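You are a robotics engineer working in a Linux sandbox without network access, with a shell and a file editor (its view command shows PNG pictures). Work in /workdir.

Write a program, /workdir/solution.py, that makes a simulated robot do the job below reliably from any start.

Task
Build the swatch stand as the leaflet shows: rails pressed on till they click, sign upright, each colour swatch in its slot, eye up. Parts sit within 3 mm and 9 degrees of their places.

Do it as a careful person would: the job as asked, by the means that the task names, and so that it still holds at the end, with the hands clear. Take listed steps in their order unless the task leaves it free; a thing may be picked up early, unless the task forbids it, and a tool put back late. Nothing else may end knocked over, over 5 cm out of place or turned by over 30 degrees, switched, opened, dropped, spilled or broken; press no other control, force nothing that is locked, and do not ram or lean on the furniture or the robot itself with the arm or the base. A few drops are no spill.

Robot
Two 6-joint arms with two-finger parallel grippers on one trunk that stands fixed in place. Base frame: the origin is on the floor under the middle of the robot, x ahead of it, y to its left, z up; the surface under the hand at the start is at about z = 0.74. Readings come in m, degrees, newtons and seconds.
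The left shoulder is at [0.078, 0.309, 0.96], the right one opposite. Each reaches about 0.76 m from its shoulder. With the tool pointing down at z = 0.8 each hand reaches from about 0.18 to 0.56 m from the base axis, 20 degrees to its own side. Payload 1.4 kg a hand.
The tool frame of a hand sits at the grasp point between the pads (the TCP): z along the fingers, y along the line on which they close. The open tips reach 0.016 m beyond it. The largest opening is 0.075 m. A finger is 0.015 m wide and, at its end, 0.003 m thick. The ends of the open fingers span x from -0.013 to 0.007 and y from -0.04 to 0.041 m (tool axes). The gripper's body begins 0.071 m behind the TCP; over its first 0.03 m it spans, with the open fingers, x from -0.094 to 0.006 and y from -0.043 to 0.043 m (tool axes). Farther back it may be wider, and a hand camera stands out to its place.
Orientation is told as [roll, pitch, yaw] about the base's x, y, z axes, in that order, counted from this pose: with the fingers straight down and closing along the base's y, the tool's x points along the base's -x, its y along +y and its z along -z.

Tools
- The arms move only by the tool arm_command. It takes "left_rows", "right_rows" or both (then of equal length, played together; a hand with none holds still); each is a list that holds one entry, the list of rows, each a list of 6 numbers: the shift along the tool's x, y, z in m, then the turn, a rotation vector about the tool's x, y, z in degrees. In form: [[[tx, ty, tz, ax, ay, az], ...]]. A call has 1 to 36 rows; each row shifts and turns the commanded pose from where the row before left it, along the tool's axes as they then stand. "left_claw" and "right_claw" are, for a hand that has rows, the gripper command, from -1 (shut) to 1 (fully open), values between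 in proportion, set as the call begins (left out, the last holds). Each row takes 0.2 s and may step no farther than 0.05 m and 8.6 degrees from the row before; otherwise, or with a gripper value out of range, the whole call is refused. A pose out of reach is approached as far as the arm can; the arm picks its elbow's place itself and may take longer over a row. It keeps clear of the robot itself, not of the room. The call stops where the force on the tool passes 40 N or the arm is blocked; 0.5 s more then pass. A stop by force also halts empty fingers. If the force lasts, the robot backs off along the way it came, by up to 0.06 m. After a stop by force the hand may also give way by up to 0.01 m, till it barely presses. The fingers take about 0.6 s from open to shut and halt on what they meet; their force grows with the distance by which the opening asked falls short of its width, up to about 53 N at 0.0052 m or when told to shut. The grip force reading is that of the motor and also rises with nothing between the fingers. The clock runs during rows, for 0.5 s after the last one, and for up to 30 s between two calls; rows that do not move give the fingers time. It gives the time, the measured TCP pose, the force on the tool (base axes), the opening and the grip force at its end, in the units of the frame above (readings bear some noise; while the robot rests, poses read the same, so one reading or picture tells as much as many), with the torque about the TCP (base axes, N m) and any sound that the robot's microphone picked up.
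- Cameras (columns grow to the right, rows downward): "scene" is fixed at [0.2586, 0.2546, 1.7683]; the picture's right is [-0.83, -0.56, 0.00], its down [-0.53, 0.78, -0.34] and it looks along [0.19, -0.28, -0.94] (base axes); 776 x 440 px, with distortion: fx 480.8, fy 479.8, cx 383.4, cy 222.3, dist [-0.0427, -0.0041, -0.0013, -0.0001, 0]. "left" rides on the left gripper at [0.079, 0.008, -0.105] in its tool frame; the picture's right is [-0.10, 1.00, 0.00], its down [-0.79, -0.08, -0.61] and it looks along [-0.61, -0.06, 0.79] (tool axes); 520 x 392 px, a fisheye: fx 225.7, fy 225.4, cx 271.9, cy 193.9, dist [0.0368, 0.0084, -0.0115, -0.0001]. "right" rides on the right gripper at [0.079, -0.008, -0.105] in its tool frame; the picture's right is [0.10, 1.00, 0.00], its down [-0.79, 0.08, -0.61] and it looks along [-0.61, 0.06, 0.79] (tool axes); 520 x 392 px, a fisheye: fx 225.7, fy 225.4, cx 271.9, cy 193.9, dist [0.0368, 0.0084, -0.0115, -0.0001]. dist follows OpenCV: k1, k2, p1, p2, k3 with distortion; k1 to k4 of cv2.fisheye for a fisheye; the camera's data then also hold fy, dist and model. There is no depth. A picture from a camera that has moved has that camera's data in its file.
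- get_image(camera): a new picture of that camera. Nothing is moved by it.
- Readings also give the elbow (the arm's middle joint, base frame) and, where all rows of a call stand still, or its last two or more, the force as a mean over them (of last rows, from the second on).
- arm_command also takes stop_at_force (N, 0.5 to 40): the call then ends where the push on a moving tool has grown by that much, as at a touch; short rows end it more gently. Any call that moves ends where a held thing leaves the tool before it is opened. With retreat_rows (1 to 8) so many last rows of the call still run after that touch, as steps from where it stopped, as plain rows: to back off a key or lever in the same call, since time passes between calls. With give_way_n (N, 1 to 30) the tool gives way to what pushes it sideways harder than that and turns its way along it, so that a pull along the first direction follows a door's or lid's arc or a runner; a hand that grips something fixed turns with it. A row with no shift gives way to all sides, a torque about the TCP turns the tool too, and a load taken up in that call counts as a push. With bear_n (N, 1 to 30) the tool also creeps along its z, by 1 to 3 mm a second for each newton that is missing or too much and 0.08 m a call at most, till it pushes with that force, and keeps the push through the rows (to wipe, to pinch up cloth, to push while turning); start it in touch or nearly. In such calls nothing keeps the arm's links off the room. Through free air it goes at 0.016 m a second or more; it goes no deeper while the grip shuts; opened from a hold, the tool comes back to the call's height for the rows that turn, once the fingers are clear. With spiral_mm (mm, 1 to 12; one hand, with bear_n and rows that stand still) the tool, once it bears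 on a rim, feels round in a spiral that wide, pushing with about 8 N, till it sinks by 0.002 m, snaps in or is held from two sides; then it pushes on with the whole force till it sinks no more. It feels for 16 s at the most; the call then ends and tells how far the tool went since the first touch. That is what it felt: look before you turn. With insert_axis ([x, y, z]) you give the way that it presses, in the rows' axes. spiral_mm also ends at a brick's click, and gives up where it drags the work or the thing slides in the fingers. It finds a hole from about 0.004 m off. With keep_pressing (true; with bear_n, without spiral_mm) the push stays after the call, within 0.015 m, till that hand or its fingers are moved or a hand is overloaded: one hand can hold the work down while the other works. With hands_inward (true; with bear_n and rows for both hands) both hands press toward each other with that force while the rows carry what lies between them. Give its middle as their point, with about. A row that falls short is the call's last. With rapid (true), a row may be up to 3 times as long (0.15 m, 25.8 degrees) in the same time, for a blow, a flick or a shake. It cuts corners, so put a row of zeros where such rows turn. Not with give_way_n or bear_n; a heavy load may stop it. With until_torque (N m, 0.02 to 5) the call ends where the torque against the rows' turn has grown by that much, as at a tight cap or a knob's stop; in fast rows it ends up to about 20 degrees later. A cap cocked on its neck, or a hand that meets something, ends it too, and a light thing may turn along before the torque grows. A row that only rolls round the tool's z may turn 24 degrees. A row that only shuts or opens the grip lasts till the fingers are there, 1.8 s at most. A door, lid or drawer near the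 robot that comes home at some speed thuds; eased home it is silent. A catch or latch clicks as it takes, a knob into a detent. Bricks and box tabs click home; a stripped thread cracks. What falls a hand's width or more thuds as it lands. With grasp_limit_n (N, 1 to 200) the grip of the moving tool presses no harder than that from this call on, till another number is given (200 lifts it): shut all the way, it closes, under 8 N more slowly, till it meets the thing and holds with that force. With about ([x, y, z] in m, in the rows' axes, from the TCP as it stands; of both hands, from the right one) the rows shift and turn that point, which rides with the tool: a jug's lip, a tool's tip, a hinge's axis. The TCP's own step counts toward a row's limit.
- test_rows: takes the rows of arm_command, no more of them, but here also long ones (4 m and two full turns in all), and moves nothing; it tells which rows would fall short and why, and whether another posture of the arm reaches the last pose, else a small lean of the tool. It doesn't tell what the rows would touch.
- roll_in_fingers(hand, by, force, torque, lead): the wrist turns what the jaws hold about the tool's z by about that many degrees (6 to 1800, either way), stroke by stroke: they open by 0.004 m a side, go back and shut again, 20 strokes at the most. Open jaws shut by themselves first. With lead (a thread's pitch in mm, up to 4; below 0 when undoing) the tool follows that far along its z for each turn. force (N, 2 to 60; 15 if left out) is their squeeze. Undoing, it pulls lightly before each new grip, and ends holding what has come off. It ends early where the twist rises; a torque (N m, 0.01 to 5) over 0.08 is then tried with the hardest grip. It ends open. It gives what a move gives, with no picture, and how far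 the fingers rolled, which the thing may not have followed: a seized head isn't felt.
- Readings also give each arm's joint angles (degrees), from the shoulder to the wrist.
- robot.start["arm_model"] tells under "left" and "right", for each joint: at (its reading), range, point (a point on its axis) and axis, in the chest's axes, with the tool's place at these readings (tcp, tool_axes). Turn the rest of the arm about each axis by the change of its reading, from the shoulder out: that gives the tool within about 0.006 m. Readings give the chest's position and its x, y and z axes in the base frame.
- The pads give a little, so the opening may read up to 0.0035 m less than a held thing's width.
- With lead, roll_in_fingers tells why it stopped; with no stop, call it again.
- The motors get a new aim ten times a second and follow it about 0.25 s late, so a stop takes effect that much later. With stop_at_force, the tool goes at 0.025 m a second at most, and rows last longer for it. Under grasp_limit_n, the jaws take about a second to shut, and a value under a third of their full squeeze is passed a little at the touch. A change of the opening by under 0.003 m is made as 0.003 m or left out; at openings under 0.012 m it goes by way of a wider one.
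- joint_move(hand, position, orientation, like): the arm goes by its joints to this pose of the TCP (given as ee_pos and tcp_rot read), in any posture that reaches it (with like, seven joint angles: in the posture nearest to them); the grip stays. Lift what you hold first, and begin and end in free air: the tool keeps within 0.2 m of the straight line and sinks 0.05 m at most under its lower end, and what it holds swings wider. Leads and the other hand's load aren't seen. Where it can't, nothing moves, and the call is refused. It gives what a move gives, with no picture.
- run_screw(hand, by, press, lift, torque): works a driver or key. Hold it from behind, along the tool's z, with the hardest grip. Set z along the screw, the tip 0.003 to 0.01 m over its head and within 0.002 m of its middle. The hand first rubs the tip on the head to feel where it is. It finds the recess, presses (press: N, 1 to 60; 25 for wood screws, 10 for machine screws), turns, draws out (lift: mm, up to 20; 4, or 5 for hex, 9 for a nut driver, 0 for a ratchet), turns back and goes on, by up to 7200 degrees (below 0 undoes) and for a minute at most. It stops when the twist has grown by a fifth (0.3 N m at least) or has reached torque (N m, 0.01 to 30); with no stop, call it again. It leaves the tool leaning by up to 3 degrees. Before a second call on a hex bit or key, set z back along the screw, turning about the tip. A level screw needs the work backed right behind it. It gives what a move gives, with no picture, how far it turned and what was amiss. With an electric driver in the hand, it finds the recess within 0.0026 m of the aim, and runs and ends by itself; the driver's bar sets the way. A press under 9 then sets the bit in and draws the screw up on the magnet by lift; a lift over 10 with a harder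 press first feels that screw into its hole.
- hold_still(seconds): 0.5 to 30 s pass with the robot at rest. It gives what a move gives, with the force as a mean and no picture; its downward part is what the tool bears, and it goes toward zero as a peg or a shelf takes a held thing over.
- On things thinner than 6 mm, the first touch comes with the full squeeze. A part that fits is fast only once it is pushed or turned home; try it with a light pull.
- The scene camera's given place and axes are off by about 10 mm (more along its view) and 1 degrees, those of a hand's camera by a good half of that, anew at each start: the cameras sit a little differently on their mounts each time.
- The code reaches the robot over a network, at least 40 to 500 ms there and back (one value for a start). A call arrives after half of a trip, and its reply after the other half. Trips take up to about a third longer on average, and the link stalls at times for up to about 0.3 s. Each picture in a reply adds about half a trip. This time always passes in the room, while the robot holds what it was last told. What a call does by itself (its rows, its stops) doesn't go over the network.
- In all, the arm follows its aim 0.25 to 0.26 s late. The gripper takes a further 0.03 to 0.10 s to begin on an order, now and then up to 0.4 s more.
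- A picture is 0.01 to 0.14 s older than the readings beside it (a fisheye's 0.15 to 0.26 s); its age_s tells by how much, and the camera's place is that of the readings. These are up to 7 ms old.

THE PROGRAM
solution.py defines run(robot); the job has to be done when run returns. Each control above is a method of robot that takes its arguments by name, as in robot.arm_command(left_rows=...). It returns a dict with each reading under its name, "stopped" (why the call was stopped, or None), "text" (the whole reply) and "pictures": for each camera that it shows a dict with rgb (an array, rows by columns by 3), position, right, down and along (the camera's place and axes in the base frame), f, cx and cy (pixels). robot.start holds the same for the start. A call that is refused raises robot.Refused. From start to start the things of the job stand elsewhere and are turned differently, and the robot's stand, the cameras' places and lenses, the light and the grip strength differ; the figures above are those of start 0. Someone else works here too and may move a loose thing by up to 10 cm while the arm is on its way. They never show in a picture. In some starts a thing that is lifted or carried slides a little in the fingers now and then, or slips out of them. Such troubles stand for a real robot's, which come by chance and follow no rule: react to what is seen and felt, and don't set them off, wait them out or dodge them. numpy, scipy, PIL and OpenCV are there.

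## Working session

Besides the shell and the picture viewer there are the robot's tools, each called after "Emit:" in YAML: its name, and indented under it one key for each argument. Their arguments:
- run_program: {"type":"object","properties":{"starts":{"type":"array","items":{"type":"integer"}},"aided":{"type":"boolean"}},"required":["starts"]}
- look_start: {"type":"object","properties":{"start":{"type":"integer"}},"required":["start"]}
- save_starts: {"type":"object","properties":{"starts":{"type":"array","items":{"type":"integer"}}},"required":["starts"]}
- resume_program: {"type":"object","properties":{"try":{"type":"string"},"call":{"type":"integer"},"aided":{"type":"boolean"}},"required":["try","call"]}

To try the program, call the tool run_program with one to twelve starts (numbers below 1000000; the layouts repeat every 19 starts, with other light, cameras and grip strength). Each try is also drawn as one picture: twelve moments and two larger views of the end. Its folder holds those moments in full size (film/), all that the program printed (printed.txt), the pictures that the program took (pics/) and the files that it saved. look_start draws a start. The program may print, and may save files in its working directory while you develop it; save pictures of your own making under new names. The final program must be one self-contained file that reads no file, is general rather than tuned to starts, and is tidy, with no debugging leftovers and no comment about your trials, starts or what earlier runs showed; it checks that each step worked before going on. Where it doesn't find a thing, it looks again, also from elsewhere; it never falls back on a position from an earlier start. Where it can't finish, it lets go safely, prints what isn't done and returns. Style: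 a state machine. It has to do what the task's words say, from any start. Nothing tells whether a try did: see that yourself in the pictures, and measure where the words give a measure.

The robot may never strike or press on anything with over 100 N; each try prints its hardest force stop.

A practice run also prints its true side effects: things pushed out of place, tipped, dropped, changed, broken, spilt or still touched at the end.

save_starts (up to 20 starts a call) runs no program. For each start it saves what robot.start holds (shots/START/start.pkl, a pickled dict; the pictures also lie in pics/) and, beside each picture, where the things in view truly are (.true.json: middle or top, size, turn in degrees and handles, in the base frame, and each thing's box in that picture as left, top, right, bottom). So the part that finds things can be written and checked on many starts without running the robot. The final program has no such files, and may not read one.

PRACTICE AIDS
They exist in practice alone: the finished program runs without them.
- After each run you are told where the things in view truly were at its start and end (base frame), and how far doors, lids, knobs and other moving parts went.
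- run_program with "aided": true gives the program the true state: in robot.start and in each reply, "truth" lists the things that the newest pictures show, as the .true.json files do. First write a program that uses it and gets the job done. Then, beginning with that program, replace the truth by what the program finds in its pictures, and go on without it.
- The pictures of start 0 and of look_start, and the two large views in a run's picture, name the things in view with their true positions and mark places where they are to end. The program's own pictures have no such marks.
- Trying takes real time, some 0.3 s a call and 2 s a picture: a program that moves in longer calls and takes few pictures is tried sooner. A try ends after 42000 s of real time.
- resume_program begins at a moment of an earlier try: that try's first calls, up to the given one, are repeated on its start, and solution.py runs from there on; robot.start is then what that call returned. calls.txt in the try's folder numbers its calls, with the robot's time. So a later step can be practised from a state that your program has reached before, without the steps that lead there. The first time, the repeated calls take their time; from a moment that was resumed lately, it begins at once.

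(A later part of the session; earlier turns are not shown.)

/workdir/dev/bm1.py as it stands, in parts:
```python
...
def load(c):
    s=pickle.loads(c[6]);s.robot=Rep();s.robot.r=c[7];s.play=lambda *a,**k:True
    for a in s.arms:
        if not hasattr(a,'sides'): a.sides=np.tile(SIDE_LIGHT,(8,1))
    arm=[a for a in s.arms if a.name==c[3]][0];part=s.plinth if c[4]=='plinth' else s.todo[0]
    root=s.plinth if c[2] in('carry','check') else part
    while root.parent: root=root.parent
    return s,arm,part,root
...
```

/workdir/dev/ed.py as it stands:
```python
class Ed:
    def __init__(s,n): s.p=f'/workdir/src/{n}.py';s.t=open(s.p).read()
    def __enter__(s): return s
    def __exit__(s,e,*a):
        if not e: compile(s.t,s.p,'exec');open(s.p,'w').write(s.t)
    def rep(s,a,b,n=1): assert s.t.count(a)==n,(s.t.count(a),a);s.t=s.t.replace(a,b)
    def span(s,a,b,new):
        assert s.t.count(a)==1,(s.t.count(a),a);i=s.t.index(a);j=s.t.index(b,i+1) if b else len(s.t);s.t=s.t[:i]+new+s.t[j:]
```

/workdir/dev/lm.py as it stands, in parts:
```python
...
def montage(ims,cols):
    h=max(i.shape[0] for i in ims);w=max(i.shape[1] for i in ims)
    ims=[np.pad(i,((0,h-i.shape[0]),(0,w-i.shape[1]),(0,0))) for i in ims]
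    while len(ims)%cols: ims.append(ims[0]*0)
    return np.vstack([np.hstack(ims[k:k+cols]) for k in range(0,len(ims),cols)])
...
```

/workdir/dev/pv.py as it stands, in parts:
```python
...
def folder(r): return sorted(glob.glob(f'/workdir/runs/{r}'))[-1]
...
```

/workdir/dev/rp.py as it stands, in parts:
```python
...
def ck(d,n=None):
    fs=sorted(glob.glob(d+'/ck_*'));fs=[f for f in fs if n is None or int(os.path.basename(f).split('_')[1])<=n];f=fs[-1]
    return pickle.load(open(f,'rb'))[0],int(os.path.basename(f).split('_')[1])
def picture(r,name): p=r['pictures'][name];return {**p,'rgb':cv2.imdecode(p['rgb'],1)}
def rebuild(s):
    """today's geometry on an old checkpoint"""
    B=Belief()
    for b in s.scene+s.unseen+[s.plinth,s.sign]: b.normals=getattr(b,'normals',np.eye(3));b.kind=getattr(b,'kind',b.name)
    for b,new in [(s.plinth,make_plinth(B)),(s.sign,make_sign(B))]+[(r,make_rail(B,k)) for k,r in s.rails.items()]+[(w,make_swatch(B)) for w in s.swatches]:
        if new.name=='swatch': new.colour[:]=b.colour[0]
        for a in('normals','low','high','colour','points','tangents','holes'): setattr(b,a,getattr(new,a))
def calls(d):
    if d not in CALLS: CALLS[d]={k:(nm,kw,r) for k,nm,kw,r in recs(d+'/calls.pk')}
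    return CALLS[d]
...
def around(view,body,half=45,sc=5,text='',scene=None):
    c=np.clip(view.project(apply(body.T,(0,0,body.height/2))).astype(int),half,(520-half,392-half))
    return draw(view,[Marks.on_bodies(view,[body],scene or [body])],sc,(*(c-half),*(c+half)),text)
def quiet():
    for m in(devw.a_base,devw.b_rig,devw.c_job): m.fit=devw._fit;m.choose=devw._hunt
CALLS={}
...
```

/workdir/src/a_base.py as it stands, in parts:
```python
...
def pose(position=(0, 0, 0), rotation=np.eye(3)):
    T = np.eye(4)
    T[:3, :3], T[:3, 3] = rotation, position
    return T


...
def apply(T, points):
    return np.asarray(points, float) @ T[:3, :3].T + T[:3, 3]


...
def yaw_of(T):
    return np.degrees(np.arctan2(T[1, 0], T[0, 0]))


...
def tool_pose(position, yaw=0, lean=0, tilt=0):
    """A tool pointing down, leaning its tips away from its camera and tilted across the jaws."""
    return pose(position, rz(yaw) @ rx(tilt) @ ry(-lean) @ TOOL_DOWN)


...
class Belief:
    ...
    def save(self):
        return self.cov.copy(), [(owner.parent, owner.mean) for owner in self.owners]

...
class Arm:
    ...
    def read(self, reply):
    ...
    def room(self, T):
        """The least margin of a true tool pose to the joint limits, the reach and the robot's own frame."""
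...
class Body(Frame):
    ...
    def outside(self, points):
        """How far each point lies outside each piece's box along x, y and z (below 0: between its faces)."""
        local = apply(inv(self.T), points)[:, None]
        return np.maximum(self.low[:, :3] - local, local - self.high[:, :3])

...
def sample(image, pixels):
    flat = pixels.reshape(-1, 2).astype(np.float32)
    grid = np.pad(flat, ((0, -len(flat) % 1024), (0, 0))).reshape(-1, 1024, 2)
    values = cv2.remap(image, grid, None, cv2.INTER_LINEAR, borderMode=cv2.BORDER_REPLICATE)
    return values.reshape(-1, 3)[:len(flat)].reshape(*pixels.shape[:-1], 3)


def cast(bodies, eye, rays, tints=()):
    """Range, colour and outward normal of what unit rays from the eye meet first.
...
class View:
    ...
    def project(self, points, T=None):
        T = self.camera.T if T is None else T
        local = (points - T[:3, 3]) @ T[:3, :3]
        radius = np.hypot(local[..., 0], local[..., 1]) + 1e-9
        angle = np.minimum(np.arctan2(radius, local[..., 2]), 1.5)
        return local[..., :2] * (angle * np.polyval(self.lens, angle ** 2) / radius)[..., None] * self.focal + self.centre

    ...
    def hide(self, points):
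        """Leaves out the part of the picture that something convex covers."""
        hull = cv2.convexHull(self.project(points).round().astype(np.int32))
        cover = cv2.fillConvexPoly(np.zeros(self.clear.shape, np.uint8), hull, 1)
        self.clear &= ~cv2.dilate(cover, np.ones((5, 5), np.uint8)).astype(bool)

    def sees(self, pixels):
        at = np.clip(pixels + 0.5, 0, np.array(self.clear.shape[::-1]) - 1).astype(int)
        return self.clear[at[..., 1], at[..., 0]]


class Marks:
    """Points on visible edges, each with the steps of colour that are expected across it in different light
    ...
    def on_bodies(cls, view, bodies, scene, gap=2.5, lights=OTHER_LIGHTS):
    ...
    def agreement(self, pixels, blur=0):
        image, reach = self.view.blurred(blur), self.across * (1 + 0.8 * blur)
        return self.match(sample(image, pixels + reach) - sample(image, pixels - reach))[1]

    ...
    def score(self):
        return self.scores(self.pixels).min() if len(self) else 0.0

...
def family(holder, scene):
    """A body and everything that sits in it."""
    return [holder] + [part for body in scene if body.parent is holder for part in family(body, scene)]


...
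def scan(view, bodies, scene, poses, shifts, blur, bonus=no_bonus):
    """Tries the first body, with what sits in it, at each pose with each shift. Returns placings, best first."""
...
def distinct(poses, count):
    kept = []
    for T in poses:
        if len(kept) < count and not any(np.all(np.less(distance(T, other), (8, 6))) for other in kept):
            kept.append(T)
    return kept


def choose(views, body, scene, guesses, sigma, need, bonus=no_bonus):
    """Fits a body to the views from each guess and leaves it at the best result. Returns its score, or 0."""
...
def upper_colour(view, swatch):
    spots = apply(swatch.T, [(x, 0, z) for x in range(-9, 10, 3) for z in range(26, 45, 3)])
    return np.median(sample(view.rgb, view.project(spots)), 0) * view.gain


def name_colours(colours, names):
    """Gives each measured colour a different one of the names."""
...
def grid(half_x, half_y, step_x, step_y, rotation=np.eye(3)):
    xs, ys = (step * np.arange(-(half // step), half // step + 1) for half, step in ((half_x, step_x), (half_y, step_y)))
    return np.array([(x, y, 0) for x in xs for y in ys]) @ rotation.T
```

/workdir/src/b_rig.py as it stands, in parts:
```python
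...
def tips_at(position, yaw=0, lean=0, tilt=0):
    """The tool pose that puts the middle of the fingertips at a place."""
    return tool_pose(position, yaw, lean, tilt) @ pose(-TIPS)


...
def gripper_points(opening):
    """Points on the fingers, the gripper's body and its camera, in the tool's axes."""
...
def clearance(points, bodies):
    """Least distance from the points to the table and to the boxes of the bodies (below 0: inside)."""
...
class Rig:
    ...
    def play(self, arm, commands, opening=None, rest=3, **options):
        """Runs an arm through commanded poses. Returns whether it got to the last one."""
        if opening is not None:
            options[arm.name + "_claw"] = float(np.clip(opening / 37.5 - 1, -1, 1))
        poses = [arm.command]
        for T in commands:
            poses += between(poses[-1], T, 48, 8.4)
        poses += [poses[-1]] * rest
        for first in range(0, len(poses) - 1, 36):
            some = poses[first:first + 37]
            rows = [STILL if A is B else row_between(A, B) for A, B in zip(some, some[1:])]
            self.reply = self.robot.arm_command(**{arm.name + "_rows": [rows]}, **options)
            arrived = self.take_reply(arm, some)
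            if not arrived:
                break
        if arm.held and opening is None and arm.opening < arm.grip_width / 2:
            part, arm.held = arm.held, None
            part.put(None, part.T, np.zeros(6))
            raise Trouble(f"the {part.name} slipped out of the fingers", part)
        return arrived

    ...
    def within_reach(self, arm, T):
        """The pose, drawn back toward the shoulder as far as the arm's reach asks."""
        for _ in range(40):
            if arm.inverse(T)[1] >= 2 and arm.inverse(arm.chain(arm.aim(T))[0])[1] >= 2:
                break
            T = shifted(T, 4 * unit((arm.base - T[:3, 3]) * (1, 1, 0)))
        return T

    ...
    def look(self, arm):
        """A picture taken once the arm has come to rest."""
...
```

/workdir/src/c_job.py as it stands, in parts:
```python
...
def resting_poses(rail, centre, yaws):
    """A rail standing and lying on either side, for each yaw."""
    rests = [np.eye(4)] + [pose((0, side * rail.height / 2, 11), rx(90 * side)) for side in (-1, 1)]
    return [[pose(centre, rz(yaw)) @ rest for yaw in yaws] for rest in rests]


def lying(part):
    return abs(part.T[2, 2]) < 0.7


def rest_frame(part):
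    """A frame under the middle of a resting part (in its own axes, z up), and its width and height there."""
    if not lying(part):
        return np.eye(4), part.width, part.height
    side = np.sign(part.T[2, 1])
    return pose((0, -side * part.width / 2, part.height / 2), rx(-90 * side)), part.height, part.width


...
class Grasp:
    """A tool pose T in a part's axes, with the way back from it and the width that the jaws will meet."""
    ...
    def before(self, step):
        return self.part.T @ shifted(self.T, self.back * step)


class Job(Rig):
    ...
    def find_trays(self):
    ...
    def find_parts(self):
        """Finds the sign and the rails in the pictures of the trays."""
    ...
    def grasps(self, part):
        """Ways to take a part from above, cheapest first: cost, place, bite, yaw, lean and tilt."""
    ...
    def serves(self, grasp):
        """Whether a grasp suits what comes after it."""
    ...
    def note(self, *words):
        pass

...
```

View /workdir/v/a.png

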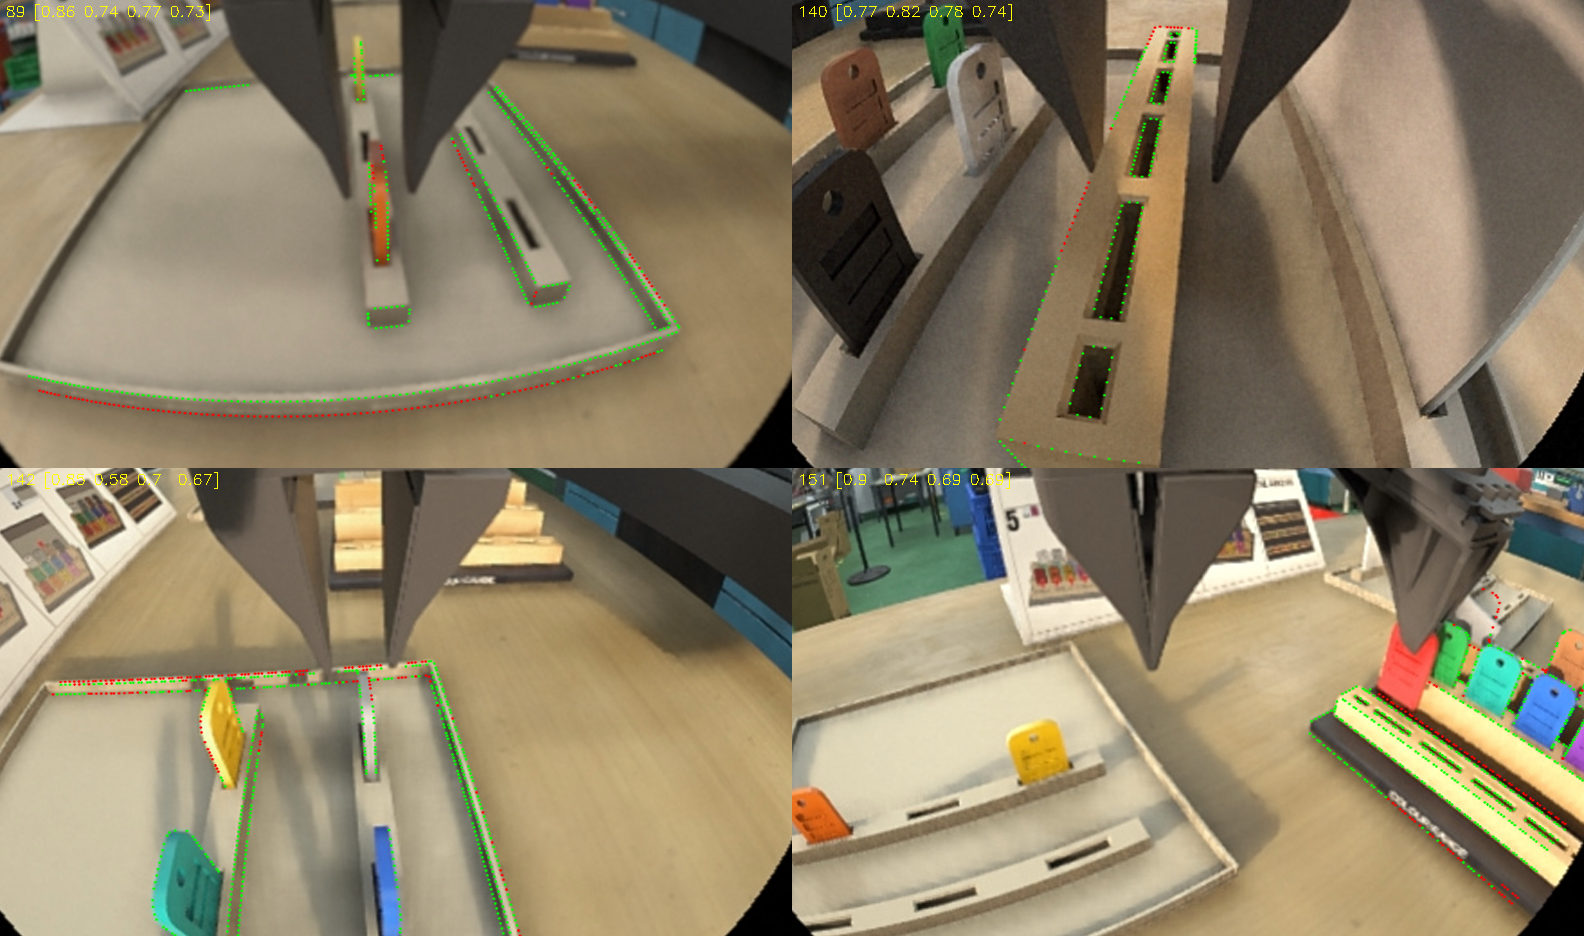

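```bash
cd /workdir/dev; cat > cn0.py <<'E'
"""replays the finding of the trays; keeps the views"""
from rp import *
quiet()
class Play:
    def __init__(s,d):
        s.C=calls(d);s.n=0;s.start=None
class J(Job):
    def play(s,arm,*a,**k):
        s.n+=1;nm,kw,r=s.C[s.n];assert nm=='arm_command',s.n
        for e in s.arms:e.read(r)
        return True
    def move(s,arm,*a,**k): return s.play(arm)
    def get_image(s,camera): s.n+=1;return {'pictures':{camera:picture(s.C[s.n][2],camera)}}
out={}
for run in sys.argv[2:]:
    d=folder(run);f=glob.glob(d+'/ck_*_find_trays.pk')[0];s=pickle.load(open(f,'rb'))[0];rebuild(s);s.__class__=J;s.C=calls(d);s.robot=s;s.n=int(os.path.basename(f).split('_')[1])
    for a in s.arms: a.sides=np.tile(SIDE_LIGHT,(8,1))
    try: s.find_trays()
    except Exception as e: print(run,repr(e));continue
    print(run,[w.name[:3] for w in s.swatches],[len(v) for v in s.views.values()],flush=True)
    s.C=s.robot=None;s.__class__=Job;out[run]=s;CALLS.clear()
pickle.dump(out,open(sys.argv[1],'wb'))
E
export OMP_NUM_THREADS=1; (python3 cn0.py /tmp/cnA.pk 021_start10{0,1,2,3,4} 019_start{0,17} & python3 cn0.py /tmp/cnB.pk 021_start10{5,6,7} 019_start{3,4} 020_start{6,9}; wait)
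cat > cn1.py <<'E'
from rp import *
for f in sys.argv[1:]:
  for run,s in pickle.load(open(f,'rb')).items():
    for w in s.swatches:
        if w.name[:4] not in('whit','grey'): continue
        o=[]
        for v in s.views[w.parent]:
            def lum(P):
                P=apply(w.T,P);eye=v.camera.T[:3,3];r=np.linalg.norm(P-eye,axis=1);px=v.project(P);ok=v.sees(px)&(cast(s.scene,eye,(P-eye)/r[:,None])[0]>r-1.5)
                return sample(v.rgb*v.gain,px[ok]).mean(1) if ok.sum()>3 else np.array([np.nan])
            sd=np.sign(apply(inv(w.T),v.camera.T[:3,3])[1])
            top=np.median(lum([(x,0,50) for x in range(-6,7,2)]));face=np.percentile(lum([(x,2*sd,z) for x in range(-12,13,3) for z in range(16,46,3)]),70)
            st=np.median(lum([(x*k,y,12) for x in range(20,34,3) for k in(-1,1) for y in(-3,0,3)]));ss=np.median(lum([(x,7*sd,z) for x in range(-30,31,4) for z in(6,9)]))
            o.append(f'top{top/st:4.2f} face{face/st:4.2f} {face/ss:4.2f}')
        print(run[-3:],'L' if w.parent is s.trays[s.arms[0]] else 'R',' | '.join(o))
E
python3 cn1.py /tmp/cnA.pk /tmp/cnB.pk
```

```text
021_start100 ['gre', 'blu', 'pur', 'yel', 'tea', 'ora', 'red', 'bro', 'gre', 'bla', 'whi', 'pin'] [3, 3]
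021_start105 ['whi', 'blu', 'pur', 'yel', 'tea', 'ora', 'red', 'bro', 'gre', 'bla', 'gre', 'pin'] [3, 3]
021_start101 ['gre', 'blu', 'pur', 'yel', 'tea', 'ora', 'red', 'bro', 'gre', 'bla', 'whi', 'pin'] [3, 3]
021_start106 ['gre', 'blu', 'pur', 'yel', 'tea', 'ora', 'red', 'bro', 'gre', 'bla', 'whi', 'pin'] [3, 3]
021_start102 ['gre', 'blu', 'pur', 'yel', 'tea', 'ora', 'red', 'bro', 'gre', 'bla', 'whi', 'pin'] [3, 3]
021_start107 ['gre', 'blu', 'pur', 'yel', 'tea', 'ora', 'red', 'bro', 'gre', 'bla', 'whi', 'pin'] [3, 3]
021_start103 ['gre', 'blu', 'pur', 'yel', 'tea', 'ora', 'red', 'bro', 'gre', 'bla', 'whi', 'pin'] [3, 3]
019_start3 AttributeError("'Body' object has no attribute 'normals'")
019_start4 AttributeError("'Body' object has no attribute 'normals'")
020_start6 ['gre', 'blu', 'pur', 'yel', 'tea', 'ora', 'red', 'bro', 'gre', 'bla', 'whi', 'pin'] [3, 3]
021_start104 ['gre', 'blu', 'pur', 'yel', 'tea', 'ora', 'red', 'bro', 'gre', 'bla', 'whi', 'pin'] [3, 3]
019_start0 AttributeError("'Body' object has no attribute 'normals'")
019_start17 AttributeError("'Body' object has no attribute 'normals'")
020_start9 ['gre', 'blu', 'pur', 'yel', 'tea', 'ora', 'red', 'bro', 'gre', 'bla', 'whi', 'pin'] [3, 3]
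100 L top0.94 face0.46 1.10 | top0.84 face0.67 1.09 | top0.94 face0.82 1.18
100 R top1.50 face0.86 1.93 | top1.74 face1.06 1.47 | top1.56 face0.85 1.56
101 L top0.98 face0.51 1.37 | top nan face0.71  nan | top0.98 face0.74 1.17
101 R top1.42 face0.89 1.99 | top1.62 face1.05 1.56 | top1.49 face0.87 1.83
102 L top0.91 face0.44 1.06 | top0.88 face0.57 1.03 | top0.95 face0.73 1.18
102 R top1.39 face0.83 1.94 | top1.63 face0.94 1.54 | top1.47 face0.89 1.69
103 L top1.03 face0.46 1.25 | top0.85 face0.56 0.88 | top0.95 face0.74 1.27
103 R top1.50 face0.90 2.24 | top1.79 face1.11 1.71 | top1.64 face0.92 2.00
104 L top0.97 face0.48 1.18 | top1.03 face0.60 1.11 | top0.96 face0.88 1.22
104 R top1.52 face0.84 2.31 | top1.66 face0.93 1.92 | top1.52 face0.91 2.07
105 L top0.99 face0.66 1.06 | top0.91 face0.56 1.15 | top0.97 face0.83 1.30
105 R top1.52 face0.86 1.49 | top1.60 face0.90 1.23 | top1.53 face0.86 1.34
106 L top0.91 face0.38 1.06 | top0.94 face0.81 1.06 | top0.92 face0.77 1.15
106 R top1.43 face0.82 2.15 | top1.84 face1.07 1.55 | top1.56 face0.84 1.82
107 L top1.02 face0.41 1.12 | top1.01 face0.65 1.02 | top0.94 face0.79 1.16
107 R top1.53 face0.82 1.89 | top1.73 face0.97 1.61 | top1.55 face0.88 1.60
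rt6 L top0.94 face0.48 1.56 | top0.93 face0.68  nan | top0.99 face0.91 1.26
rt6 R top1.33 face0.86 2.13 | top1.58 face0.92 1.67 | top1.37 face0.87 1.86
rt9 L top1.13 face0.49 1.32 | top1.15 face0.64 1.01 | top0.87 face0.75 1.19
rt9 R top1.55 face0.78 2.06 | top1.65 face0.94 1.78 | top1.59 face0.87 1.70
```

```bash
cd /workdir/dev; python3 - <<'E'
from ed import Ed
with Ed('a_base') as e:
    e.span("def upper_colour(","def name_colours",'''def swatch_colour(views, swatch):
    """The colour of a swatch in a tray: the hue of its face, as bright as its top edge is beside the strip's top."""
    def colour(view, spots):
        pixels = view.project(apply(swatch.T, list(spots)))
        return np.median(sample(view.rgb, pixels), 0) * view.gain + 1, view.sees(pixels).mean()

    face, ratios = colour(views[0], product(range(-9, 10, 3), (0,), range(26, 45, 3)))[0], []
    for view in views:
        top, shows = colour(view, product(range(-6, 7, 2), (0,), (swatch.height,)))
        strip = colour(view, product((-31, -26, -21, 21, 26, 31), (-3, 0, 3), (STRIP_TOP - TRAY_FLOOR,)))[0]
        ratios += [top.mean() / strip.mean()] * (1 + 4 * int(shows > 0.5))
    return face / face.mean() * np.median(ratios) * np.mean(COLOURS["tray"] * SIDE_LIGHT)


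''')
    e.rep("lit = [COLOURS[name] * SIDE_LIGHT * 1.05 for name in names]","lit = [COLOURS[name] * SIDE_LIGHT for name in names]")
with Ed('c_job') as e:
    e.span("        swatches = self.swatches[len(self.colours):]","    def find_parts(",'''        swatches = [swatch for swatch in self.swatches if not swatch.parent][:len(TRAY_PLACES)]
        for swatch, place in zip(swatches, TRAY_PLACES):
            swatch.put(tray, pose((*place, TRAY_FLOOR), rz(-90)), IN_TRAY)
        self.scene += [tray, *swatches]
        self.views[tray] = [view]
        self.name_swatches()
        self.see(view, tray, *swatches)
        view.camera = Pin(tray, view.camera.T)
        for side in (1, -1):
            self.move(arm, self.within_reach(arm, tool_pose(apply(tray.T, (-45, 10 * side, 150)), 70 * side, 10)))
            view = self.look(arm)
            if self.see(view, tray, *swatches):
                view.camera = Pin(tray, view.camera.T)
                self.views[tray].append(view)
        self.name_swatches()
        self.move(arm, tool_pose((330, 340 * arm.side, 930), 0, 10))

    def name_swatches(self):
        found = [swatch for swatch in self.swatches if swatch.parent]
        colours = [swatch_colour(self.views[swatch.parent], swatch) for swatch in found]
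        for swatch, name in zip(found, name_colours(colours, COLOUR_NAMES)):
            swatch.name, swatch.colour[:] = name + " swatch", COLOURS[name]
        self.note([s.name[:5] for s in found], np.array(colours[-6:]).round().tolist())

''')
    e.rep("self.views, self.colours, self.todo, self.done, self.lost = {}, [], [], [], []","self.views, self.todo, self.done, self.lost = {}, [], [], []")
E
export OMP_NUM_THREADS=1; (python3 cn0.py /tmp/cnA.pk 021_start10{0,1,2,3,4} >/tmp/o1 & python3 cn0.py /tmp/cnB.pk 021_start10{5,6,7} 020_start{6,9} >/tmp/o2; wait); cat /tmp/o1 /tmp/o2 | cut -d' ' -f2- | sort | uniq -c
cat > cn2.py <<'E'
from rp import *
ft=lambda c: np.log(np.asarray(c,float)+15)@OPPONENT.T
E=collections=__import__('collections').defaultdict(list)
for f in sys.argv[1:]:
  for run,s in pickle.load(open(f,'rb')).items():
    C=ft([swatch_colour(s.views[w.parent],w) for w in s.swatches]);L=ft([COLOURS[w.name.split()[0]]*SIDE_LIGHT for w in s.swatches]);D=np.linalg.norm(C[:,None]-L,axis=2)**2
    M=D+D.T-np.diag(D)[:,None]-np.diag(D)+9*np.eye(12);i,j=np.unravel_index(M.argmin(),M.shape);print(run,s.swatches[i].name,s.swatches[j].name,round(M.min(),3),'of',round(2*np.sum((L[i]-L[j])**2),3))
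    for w,e in zip(s.swatches,C-L): E[w.name].append(e)
for k,v in E.items(): print(k,np.mean(v,0),np.std(v,0))
E
python3 cn2.py /tmp/cnA.pk /tmp/cnB.pk
```

```text
     10 ['gre', 'blu', 'pur', 'yel', 'tea', 'ora', 'red', 'bro', 'gre', 'bla', 'whi', 'pin'] [3, 3]
021_start100 grey swatch white swatch 0.291 of 0.26
021_start101 grey swatch white swatch 0.223 of 0.26
021_start102 grey swatch white swatch 0.298 of 0.26
021_start103 grey swatch white swatch 0.3 of 0.26
021_start104 grey swatch white swatch 0.289 of 0.26
021_start105 grey swatch white swatch 0.272 of 0.26
021_start106 grey swatch white swatch 0.34 of 0.26
021_start107 grey swatch white swatch 0.263 of 0.26
020_start6 grey swatch white swatch 0.196 of 0.26
020_start9 white swatch grey swatch 0.241 of 0.26
grey swatch [0.04 0.02 0.08] [0.05 0.03 0.06]
blue swatch [0.03 0.07 0.12] [0.03 0.1  0.18]
purple swatch [-0.01 -0.1   0.11] [0.02 0.05 0.14]
yellow swatch [-0.02  0.06  0.27] [0.04 0.02 0.15]
teal swatch [0.05 0.13 0.05] [0.03 0.09 0.05]
orange swatch [-0.02  0.06  0.07] [0.02 0.02 0.09]
red swatch [ 0.14 -0.06  0.06] [0.07 0.11 0.07]
brown swatch [ 0.09 -0.03  0.01] [0.03 0.04 0.06]
green swatch [0.08 0.11 0.06] [0.02 0.14 0.04]
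black swatch [0.19 0.05 0.08] [0.04 0.02 0.04]
white swatch [ 0.06 -0.    0.04] [0.04 0.02 0.05]
pink swatch [0.04 0.01 0.05] [0.04 0.02 0.05]
```

```bash
cd /workdir/dev; cat > g9.py <<'E'
from rp import *
import time
s,n=ck(folder('021_start106'),73);s.__class__=Job;rebuild(s);part=s.todo[0];print(n,part.name,part.T)
tray=s.trays[s.arms[1]];print(inv(tray.T)@part.T, tray.T[:3,3])
rest,width,height=rest_frame(part);things=s.scene+s.unseen;res=[]
for (cost,x,bite,yaw,lean,tilt),arm in product(s.grasps(part),s.arms):
    g=Grasp(arm,part,rest@tips_at((x,0,height-bite-width/2*abs(rx(tilt)[2,1])),yaw,lean,tilt),rest[:3,:3]@rz(yaw)@rx(tilt)@UP,width,False)
    way=[g.before(k) for k in(0,10,25)];room=min(arm.room(way[0]),arm.room(way[2]))
    if room<-30: continue
    gap=min(clearance(apply(T,gripper_points(width+10)),things) for T in way)
    if gap>0: res.append((round(cost,1),arm.name,x,round(bite,1),yaw,lean,tilt,round(room),round(gap,1),s.serves(g)))
print(len(res));[print(*r) for r in res[:14]];print('..');[print(*r) for r in [r for r in res if r[7]>=3][:14]]
E
OMP_NUM_THREADS=1 python3 g9.py
```

```text
73 middle rail [[  -0.07    0.      1.    504.7 ]
 [  -1.     -0.     -0.07 -273.32]
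 [   0.     -1.      0.    754.96]
 [   0.      0.      0.      1.  ]]
[[ -0.06   0.     1.    -3.82]
 [ -1.    -0.    -0.06 -19.92]
 [  0.    -1.     0.    14.98]
 [  0.     0.     0.     1.  ]] [ 508.59 -253.41  739.99]
0
..
```

```bash
cd /workdir/dev; cat >> g9.py <<'E'
for x in(55,-55,85,-85):
  for yaw in(0,180):
    arm=s.arms[1];g=Grasp(arm,part,rest@tips_at((x,0,height-15),yaw,20,0),UP,width,False);P=apply(g.before(0),gripper_points(width+10))
    print(x,yaw,round(arm.room(g.before(0))),s.serves(g),[(b.name,round(clearance(P,[b]),1)) for b in things if clearance(P,[b])<4])
print([b.name for b in s.scene],width,height)
E
OMP_NUM_THREADS=1 python3 g9.py | tail -9
```

```text
55 0 24 True [('tray', np.float64(2.2)), ('black swatch', np.float64(-1.2)), ('high rail', np.float64(-10.5))]
55 180 26 False [('tray', np.float64(1.6)), ('black swatch', np.float64(-1.2)), ('high rail', np.float64(-10.5))]
-55 0 10 False [('pink swatch', np.float64(3.1)), ('high rail', np.float64(-10.5))]
-55 180 40 False [('white swatch', np.float64(1.9)), ('high rail', np.float64(-10.5))]
85 0 28 True [('tray', np.float64(0.5)), ('black swatch', np.float64(0.0)), ('high rail', np.float64(-10.5))]
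85 180 22 False [('tray', np.float64(0.9)), ('black swatch', np.float64(0.8)), ('high rail', np.float64(-10.4))]
-85 0 6 False [('high rail', np.float64(-10.4))]
-85 180 41 False [('pink swatch', np.float64(3.9)), ('high rail', np.float64(-10.5))]
['tray', 'grey swatch', 'blue swatch', 'purple swatch', 'yellow swatch', 'teal swatch', 'orange swatch', 'tray', 'red swatch', 'brown swatch', 'green swatch', 'black swatch', 'white swatch', 'pink swatch', 'sign', 'low rail', 'middle rail', 'high rail', 'plinth'] 32 22
```

```bash
cd /workdir/dev; cat > cn3.py <<'E'
from rp import *
import time
quiet();_h=devw.c_job.hunt
def h(views,body,*a,**k):
    q=_h(views,body,*a,**k)
    if q: L.append(f"{body.name[0]}{'L' if body.T[1,3]>0 else 'R'}{'lie' if lying(body) else ''} {q:.2f}")
    return q
devw.c_job.hunt=h
for run,s in pickle.load(open(sys.argv[1],'rb')).items():
    L=[];t=time.time();s.find_parts();print(run[-3:],round(time.time()-t),'; '.join(L),[r.name for r in s.lost],flush=True)
E
export OMP_NUM_THREADS=1; (python3 cn3.py /tmp/cnA.pk >/tmp/o1 & python3 cn3.py /tmp/cnB.pk >/tmp/o2; wait); cat /tmp/o1 /tmp/o2
```

```text
100 17 lL 0.78; lLlie 0.45; lLlie 0.44; lRlie 0.40; mLlie 0.49; mLlie 0.43; mR 0.90; mRlie 0.48; mRlie 0.45; hL 0.76; hLlie 0.44; hLlie 0.43 []
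101 17 lL 0.82; mLlie 0.47; mLlie 0.46; mR 0.90; mRlie 0.48; mRlie 0.42; hL 0.74; hRlie 0.51; hRlie 0.50 []
102 17 lL 0.79; lR 0.44; mLlie 0.50; mLlie 0.44; mR 0.88; mRlie 0.47; mRlie 0.43; hL 0.76; hLlie 0.47; hLlie 0.41; hRlie 0.50 []
103 17 lL 0.78; mLlie 0.50; mLlie 0.46; mRlie 0.85; mRlie 0.84; hL 0.77; hLlie 0.47; hLlie 0.43; hRlie 0.56; hRlie 0.54 []
104 19 lL 0.78; lLlie 0.48; mLlie 0.50; mLlie 0.49; mR 0.85; mRlie 0.45; mRlie 0.41; hL 0.73; hLlie 0.48; hLlie 0.47; hRlie 0.51; hRlie 0.48 []
105 18 lL 0.74; lLlie 0.40; mR 0.75; mRlie 0.42; hL 0.71; hLlie 0.46 []
106 20 lL 0.72; lLlie 0.45; lLlie 0.41; lRlie 0.55; lRlie 0.54; mLlie 0.44; mRlie 0.79; mRlie 0.76; hRlie 0.53; hRlie 0.54 []
107 18 lL 0.78; lRlie 0.60; lRlie 0.52; mLlie 0.50; mLlie 0.48; mRlie 0.85; mRlie 0.72; hL 0.75; hLlie 0.45; hLlie 0.45; hRlie 0.64; hRlie 0.56 []
rt6 18 lL 0.78; mLlie 0.46; mLlie 0.45; mR 0.87; mRlie 0.49; mRlie 0.43; hRlie 0.50; hRlie 0.50 []
rt9 18 lL 0.80; lLlie 0.47; lLlie 0.44; mL 0.45; mLlie 0.49; mLlie 0.49; mR 0.90; mRlie 0.46; mRlie 0.41; hL 0.82; hLlie 0.48; hLlie 0.42; hRlie 0.48; hRlie 0.49 []
```

```bash
cd /workdir/dev; python3 - <<'E'
from ed import Ed
with Ed('a_base') as e:
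    e.rep("distinct(scan(view, family(body, scene), scene, poses, shifts, blur, bonus), tries)]","distinct(scan(view, family(body, scene), poses, shifts, blur, bonus), tries)]")
    e.rep("def scan(view, bodies, scene, poses,","def scan(view, bodies, poses,")
    e.rep("marks = Marks.on_bodies(view, bodies, list(dict.fromkeys(scene + bodies)), gap=5, lights=())","marks = Marks.on_bodies(view, bodies, bodies, gap=5, lights=())")
    e.rep("def swatch_contrast(",'''def apart_from(bodies, part):
    """A bonus that rules out placings at which a part would lie inside other bodies."""
    def bonus(view, T, shifts):
        core = apply(T, np.linspace(-0.8, 0.8, 5)[:, None] * (part.high[0, 0], 0, 0) + (0, 0, part.height / 2))
        inside = [(body.outside((core + shifts[:, None]).reshape(-1, 3)) < part.width / 4).all(2) for body in bodies if body is not part]
        return -1.0 * np.hstack(inside).reshape(len(shifts), -1).any(1)
    return bonus


def evidence(views, body, scene):
    """How many more of a body's edges are there than are missing."""
    return sum(np.sum(marks.agreement(marks.pixels) - 0.3) for view in views if len(marks := Marks.on_bodies(view, [body], scene)))


def turn_if_better(views, body, scene, turn, margin):
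    """Turns a body about its middle, which leaves its outline as it is, if that suits the views better."""
    before, shown = body.mean, evidence(views, body, scene)
    body.mean = before @ pose(body.height / 2 * UP, turn) @ pose(-body.height / 2 * UP)
    gain = evidence(views, body, scene) - shown
    if gain <= margin:
        body.mean = before
    return gain > margin


def swatch_contrast(''')
with Ed('c_job') as e:
    e.rep("grid(65, 36, 4, 6, tray.T[:3, :3]), 0.4, tries=2)","grid(65, 36, 4, 6, tray.T[:3, :3]), 0.55,\n                                 tries=2, bonus=apart_from(self.scene, rail))")
    e.rep("results.append((score, self.belief.save()))","results.append((score, views, self.belief.save()))")
    e.rep("score, found = max(","score, views, found = max(")
    e.rep('''            (self.scene if score else self.lost).append(rail)
''','''            (self.scene if score else self.lost).append(rail)
            if score:
                turn_if_better(views, rail, self.scene, rx(180), 0)
''')
    e.rep("scan(view, family(thing, self.scene), [], poses,","scan(view, family(thing, self.scene), poses,")
E
cat >> cn3.py <<'E'
    for r in s.rails.values():
        if r in s.scene:
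            vs=s.views0[min(s.views0,key=lambda t:abs(t.T[1,3]-r.T[1,3]))];a=[evidence([v],r,s.scene) for v in vs];turn_if_better(vs,r,s.scene,rx(180),-1e9);print('     ',r.name,lying(r),np.array(a)-[evidence([v],r,s.scene) for v in vs],end='')
    print()
E
sed -i 's/L=\[\];t=time/s.views0=s.views;L=[];t=time/' cn3.py
export OMP_NUM_THREADS=1; (python3 cn3.py /tmp/cnA.pk >/tmp/o1 & python3 cn3.py /tmp/cnB.pk >/tmp/o2; wait); cat /tmp/o1 /tmp/o2
```

```text
100 18 lL 0.78; mR 0.90; hL 0.76 []
      low rail False [63.06 66.95 66.14]      middle rail False [71.23 80.22 73.73]      high rail False [25.68 77.2  78.53]
101 17 lL 0.82; mR 0.90; hL 0.75 []
      low rail False [72.91 71.02 66.15]      middle rail False [64.58 73.41 66.78]      high rail False [42.7  75.21 77.9 ]
102 17 lL 0.79; mR 0.88; hL 0.76 []
      low rail False [45.6  63.48 64.06]      middle rail False [52.62 72.95 68.18]      high rail False [ 1.26 36.38 70.83]
103 19 lL 0.78; mRlie 0.85; mRlie 0.84; hL 0.77 []
      low rail False [49.34 59.96 66.74]      middle rail True [ 0.74 -0.86  3.44]      high rail False [ 2.51 64.14 82.76]
104 19 lL 0.78; mR 0.85; hL 0.73 []
      low rail False [42.43 62.46 64.64]      middle rail False [42.71 75.51 68.91]      high rail False [ 0.5  37.29 79.04]
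105 20 lL 0.74; mR 0.75; hL 0.72 []
      low rail False [53.19 64.25 55.54]      middle rail False [53.2  59.7  52.42]      high rail False [22.84 58.79 54.84]
106 22 lL 0.72; mRlie 0.78; mRlie 0.76 ['high rail']
      low rail False [57.9  61.48 64.31]      middle rail True [-1.21  0.58  0.73]
107 19 lL 0.78; lRlie 0.60; mRlie 0.85; mRlie 0.72; hL 0.75 []
      low rail False [48.65 62.13 68.43]      middle rail True [18.27 -0.18  7.72]      high rail False [ 2.59 58.39 82.79]
rt6 18 lL 0.78; mR 0.87; hL 0.64 []
      low rail False [60.51 65.37 59.14]      middle rail False [60.   71.3  62.33]      high rail False [33.06 69.43 61.32]
rt9 18 lL 0.80; mR 0.89; hL 0.82 []
      low rail False [50.62 65.42 69.7 ]      middle rail False [37.59 80.05 76.78]      high rail False [ 0.98 60.96 86.46]
```

```bash
cd /workdir/dev; cat > cn4.py <<'E'
from rp import *
quiet();ims=[]
s=pickle.load(open('/tmp/cnB.pk','rb'))['021_start106'];V=s.views;s.find_parts();r=s.rails['middle'];vs=V[s.trays[s.arms[1]]]
if r.T[0,2]>0: turn_if_better(vs,r,s.scene,rx(180),-1e9)
for v in vs: ims.append(around(v,r,75,3.5,scene=s.scene))
tray=s.trays[s.arms[0]];vs=V[tray];r=s.rails['high']
for v in vs:
    print([(inv(tray.T)@T)[:2,3].round() for T in distinct(scan(v,[r],resting_poses(r,apply(tray.T,(55,0,4)),yaw_of(tray.T)+np.arange(-114,-65,6))[0],grid(65,36,4,6,tray.T[:3,:3]),2,apart_from(s.scene,r)),5)])
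print(choose(vs,r,s.scene,[tray.T@pose((x,y,4),rz(-90+a)) for x in(95,105) for y in(-10,10) for a in(-5,5)],ON_LEVEL,.3),(inv(tray.T)@r.T)[:3,3],yaw_of(inv(tray.T)@r.T))
for v in vs: ims.append(around(v,r,75,3.5,scene=s.scene+[r],text=str(Marks.on_bodies(v,[r],s.scene+[r]).score())))
cv2.imwrite('/workdir/v/a.png',montage(ims,3))
E
OMP_NUM_THREADS=1 python3 cn4.py
```

```text
[array([23.,  0.]), array([23., 36.]), array([ 19., -12.]), array([23., 18.]), array([95.,  0.])]
[array([31., 30.]), array([27.,  0.]), array([39., 30.]), array([47., -6.]), array([31., 18.])]
[array([27.,  0.]), array([ 23., -30.]), array([31., 24.]), array([ 27., -12.]), array([15., 12.])]
0.5861578585123116 [95.29 -0.13  4.78] -89.94262419263936
```

View /workdir/v/a.png

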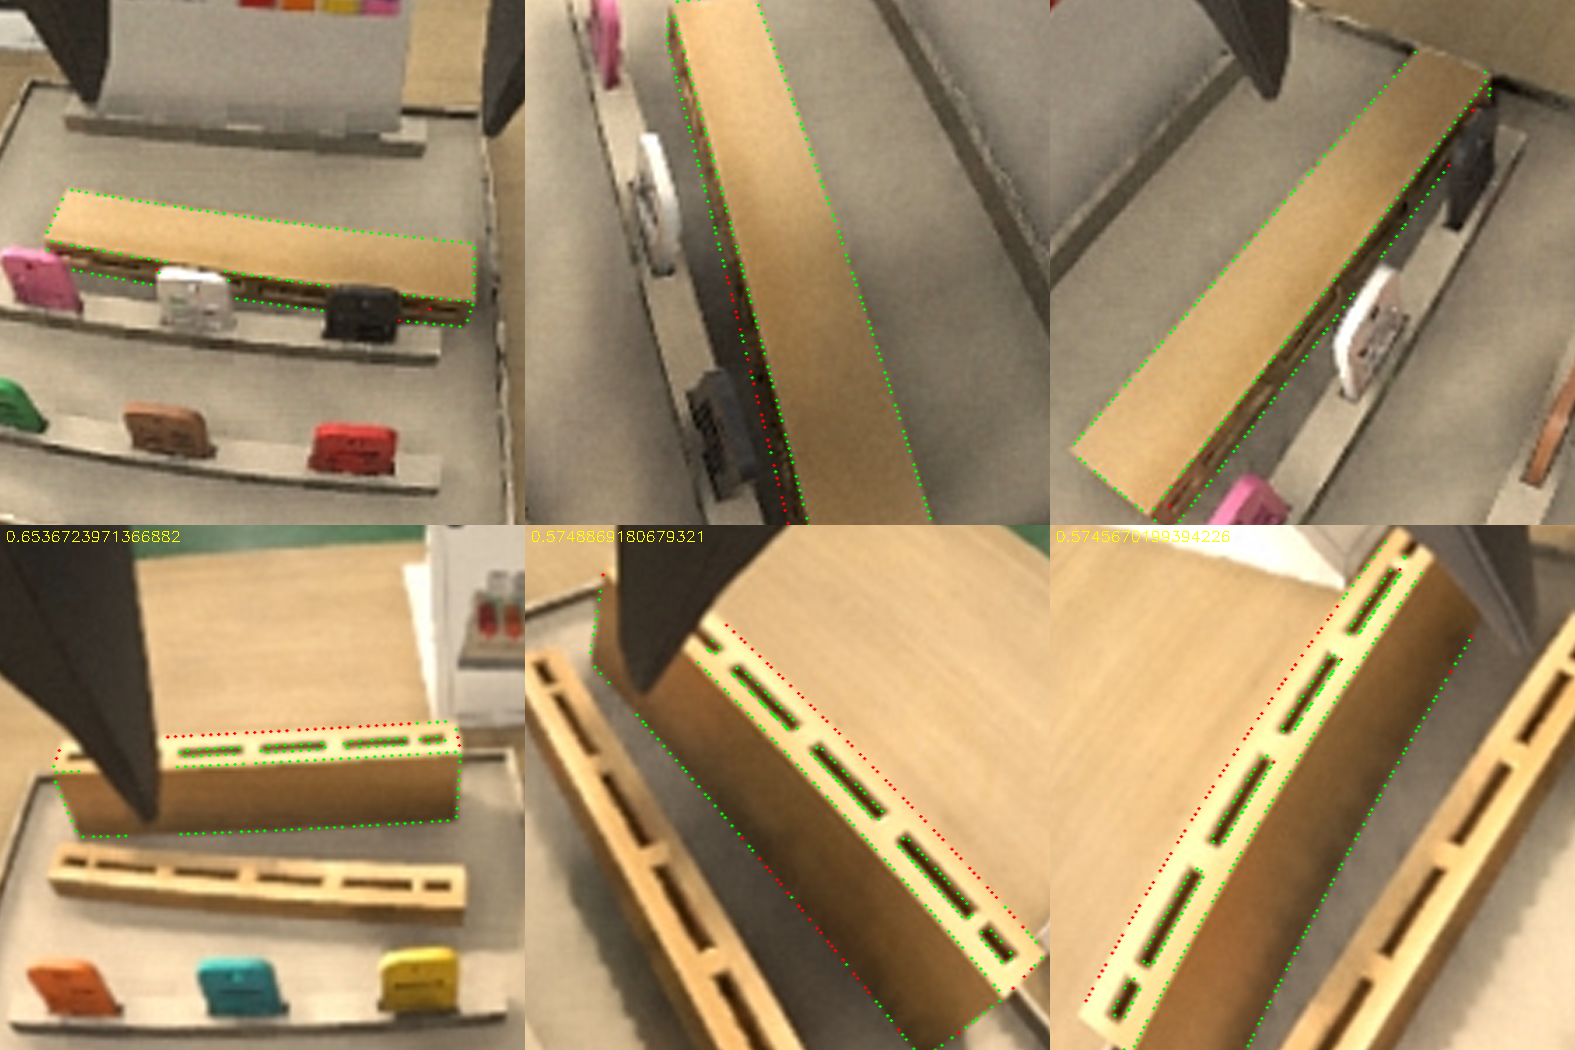

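```bash
cd /workdir/dev; python3 - <<'E'
from ed import Ed
with Ed('c_job') as e:
    e.rep("tray.T[:3, :3]), 0.55,\n                                 tries=2,","tray.T[:3, :3]), 0.5,\n                                 tries=3,")
    e.rep('''            if score:
                turn_if_better(views, rail, self.scene, rx(180), 0)
''','''            for view in views * bool(score):
                view.hide(apply(rail.T, rail.points))
''')
E
python3 - <<'E'
t=open('cn3.py').read();open('cn3.py','w').write(t[:t.index('    for r in s.rails')])
E
export OMP_NUM_THREADS=1; (python3 cn3.py /tmp/cnA.pk >/tmp/o1 & python3 cn3.py /tmp/cnB.pk >/tmp/o2; wait); cat /tmp/o1 /tmp/o2; cat fake.py
```

```text
100 24 lL 0.78; mR 0.90; hL 0.77 []
101 24 lL 0.82; mR 0.90; hL 0.75 []
102 25 lL 0.79; mR 0.88; hL 0.76 []
103 25 lL 0.78; lRlie 0.53; mRlie 0.85; mRlie 0.84; hL 0.77 []
104 23 lL 0.78; mR 0.85; hL 0.74 []
105 28 lL 0.74; mR 0.75; hL 0.71 []
106 27 lL 0.72; lRlie 0.55; lRlie 0.54; mRlie 0.78; mRlie 0.76; hL 0.59 []
107 24 lL 0.78; lRlie 0.60; lRlie 0.52; mRlie 0.85; mRlie 0.72; hL 0.75 []
rt6 23 lL 0.77; mR 0.87; hL 0.67 []
rt9 26 lL 0.80; mR 0.90; hL 0.82 []
"""kinematic stand-in for smoke tests: fake.py layout [max_calls]"""
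import sys,os,pickle,json,glob,runpy,shutil;sys.path[:0]=['/workdir/src','/workdir/dev']
os.environ['OMP_NUM_THREADS']=os.environ['OPENBLAS_NUM_THREADS']='1'
from b_rig import *
CS={1:'grey blue purple yellow teal orange'.split(),-1:'red brown green black white pink'.split()}
def truth(s):
    seen={};sw=set()
    for f in sorted(glob.glob(f'/workdir/shots/{s}/pics/*.true.json')):
        d=json.load(open(f));d=d if isinstance(d,list) else d.get('things',d)
        for t in d:
            if t['name']=='colour swatch': sw.add((*t['centre'],t['yaw']))
            else: seen[t['name']]=t
    return seen,np.array(sorted(sw))
class Fake:
    class Refused(Exception): pass
    def __init__(s,n,limit):
        st=pickle.load(open(f'/workdir/shots/{n}/start.pkl','rb'));s.start=s.r=st;s.B=B=Belief();s.arms={h:Arm(h,B,st) for h in('left','right')};s.n=0;s.limit=limit
        seen,sw=truth(n);s.bodies=[];z=np.zeros(6)
        def add(b,T,par=None): b.put(par,T,z);s.bodies.append(b);return b
        t=seen['swatch stand plinth'];s.pl=add(make_plinth(B),pose((*np.array(t['centre'][:2])*1000,740),rz(t['yaw'])))
        for g in(1,-1):
            w=sw[sw[:,1]*g>0];R=rz(w[0,3]+90);tr=add(make_tray(B),pose(np.r_[w[:,:2].mean(0)*1000,740]+R@(55,0,0),R))
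            for c,(x,y) in zip(CS[g],TRAY_PLACES): b=add(make_swatch(B),tr.T@pose((x,y,4),rz(-90)));b.colour[:]=COLOURS[c]
            if g<0: add(make_sign(B),tr.T@pose((100,0,4),rz(-90)));tr.box((93,-95,4),(107,95,16),'tray')
            else: add(make_rail(B,'high'),tr.T@(pose((95,0,4),rz(-90)) if n!=1 else pose((55,-16,15),rz(85)@rx(90))))
        for k in('low','middle'):
            t=seen[k+' rail'];b=make_rail(B,k);T=pose((*np.array(t['centre'][:2])*1000,744),rz(t['yaw']))
            add(b,T if t['tilt']<20 else T@pose((0,b.height/2,11),rx(90)))
        for a in s.arms.values(): a.mean=np.zeros(18);a.cmd=a.reading;a.op=75
    def reply(s,stopped=None,text=''):
        r=dict(s.r,stopped=stopped,text=text,time_s=s.n*1.);r.pop('pictures',None)
        for h,a in s.arms.items():
            r[h+'_ee_pos']=a.cmd[:3,3]/1000;r[h+'_tcp_rot']=Rotation.from_matrix(a.cmd[:3,:3]@TOOL_DOWN).as_euler('xyz',degrees=True);r[h+'_opening']=a.op/1000;a.read(r)
        s.r=r;s.n+=1
        if s.n>s.limit: raise RuntimeError('call limit')
        return r
    def hold_still(s,seconds): return s.reply()
    def floor(s,b):
        """lowest height at which a held body may have its origin"""
        p=apply(inv(s.pl.T),b.T[:3,3])
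        if abs(p[0])>105 or abs(p[1])>92: return 743.9 if b.T[0,3]>400 else 740
        if 'rail' in b.name: return 753.4
        if b.name=='sign': return 753
        if b.name=='swatch': k=min(RAIL_Y,key=lambda k:abs(RAIL_Y[k]-p[1]));return 753.4+RAIL_HEIGHT[k]-10
        return 0
    def arm_command(s,**kw):
        text=''
        for h,a in s.arms.items():
            if h+'_rows' not in kw: continue
            rows=kw[h+'_rows'][0];assert 0<len(rows)<=36
            if h+'_claw' in kw:
                op=37.5*(kw[h+'_claw']+1)
                if a.held and op>a.op+1:
                    b=a.held;a.held=None
                    if b.parent is a: b.put(None,shifted(b.T,UP*(s.floor(b)-b.T[2,3])*(b.name not in('plinth','tray'))),np.zeros(6))
                    if b.name in('plinth','tray'): b.mean=pose((*b.T[:2,3],740),rz(yaw_of(b.T)))
                    elif b.kind=='rail' and abs(b.T[2,3]-753.4)<.1 and b.parent is None: b.fixed=1
                if not a.held:
                    tip=apply(a.T,(2,0,13.5))
                    for b in sorted(s.bodies,key=lambda b:b.name=='tray'):
                        p=apply(inv(b.T),tip);ins=((p>b.low[:,:3]-1)&(p<b.high[:,:3]+1)).all(1)
                        if ins.any():
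                            w=(b.high-b.low)[ins][-1][np.abs(b.T[:3,:3].T@a.T[:3,1]).argmax()]
                            if op<w<=a.op+1:
                                if getattr(b,'fixed',0): b=s.pl
                                a.held=b;a.op=w;L=inv(a.T)@b.T
                                if b.name in('plinth','tray'):
                                    for c in s.bodies:
                                        if c is not b and not c.parent and (b.outside(c.T[None,:3,3])[0,0,:2]<0).all(): c.put(b,inv(b.T)@c.T,np.zeros(6))
                                else:
                                    k=np.abs(L[1,:3]).argmax();v=L[:3,k]*np.sign(L[1,k]);c=apply(L,(b.low.min(0)+b.high.max(0))[:3]/2)
                                    L=pose((0,0,0),Rotation.align_vectors([(0,1,0)],[v])[0].as_matrix())@shifted(L,-c);L=shifted(L,c*(1,0,1))
                                b.put(a,L,np.zeros(6));break
                    if not a.held: a.op=op
            deep=0
            for r in rows:
                assert np.linalg.norm(r[:3])<=.05 and np.linalg.norm(r[3:])<=8.6,r
                a.cmd=a.cmd@pose(np.array(r[:3])*1000,Rotation.from_rotvec(r[3:],degrees=True).as_matrix())
                assert a.inverse(a.cmd)[1]>-.5 and frame_room(a.cmd)>-5,('reach',a.cmd,a.inverse(a.cmd))
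                deep|=a.cmd[2,3]<756 and a.cmd[0,3]<400
            s.reply();s.n-=1
            if a.held:
                if 'rail' in a.held.name and deep: text='heard: snap'
        return s.reply(None,text)
    def get_image(s,camera):
        a=s.arms[camera];p=dict(s.start['pictures'][camera]);v=View(a,p,[]);px=np.mgrid[0:520,0:260].reshape(2,-1).T.astype(float);R=v.rays(px);eye=a.camera.T[:3,3]
        d,*c=cast(s.bodies,eye,R);c=shaded(*c);im=np.zeros((392,520,3),np.uint8);im[:260]=np.clip(c,0,255).reshape(520,260,3).transpose(1,0,2)
        for side in(-1,1):
            for o in(np.vstack([FINGER_OUTER,FINGER_ROOT[:3],FINGER_TIP]),np.vstack([FINGER_ROOT[2:0:-1],FINGER_ROOT[3:],FINGER_INNER])):
                o=np.linspace(o,np.roll(o,-1,0),5,axis=1).reshape(-1,3);cv2.fillPoly(im,[(v.project(v.finger(o,side),a.camera.mean)*16).astype(np.int32)],(70,70,72),cv2.LINE_8,4)
        T=a.reading@a.mount;p.update(position=T[:3,3]/1000,right=T[:3,0],down=T[:3,1],along=T[:3,2]);p['rgb']=cv2.GaussianBlur(im,(0,0),.8);s.n+=1
        return dict(stopped=None,text='',pictures={camera:p})
if __name__=='__main__':
    d=f'/workdir/runs/fake_start{sys.argv[1]}';shutil.rmtree(d,ignore_errors=True);os.makedirs(d);os.chdir(d)
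    f=Fake(int(sys.argv[1]),int(sys.argv[2]) if len(sys.argv)>2 else 3000);runpy.run_path('/workdir/solution.py')['run'](f);print('calls',f.n)
```

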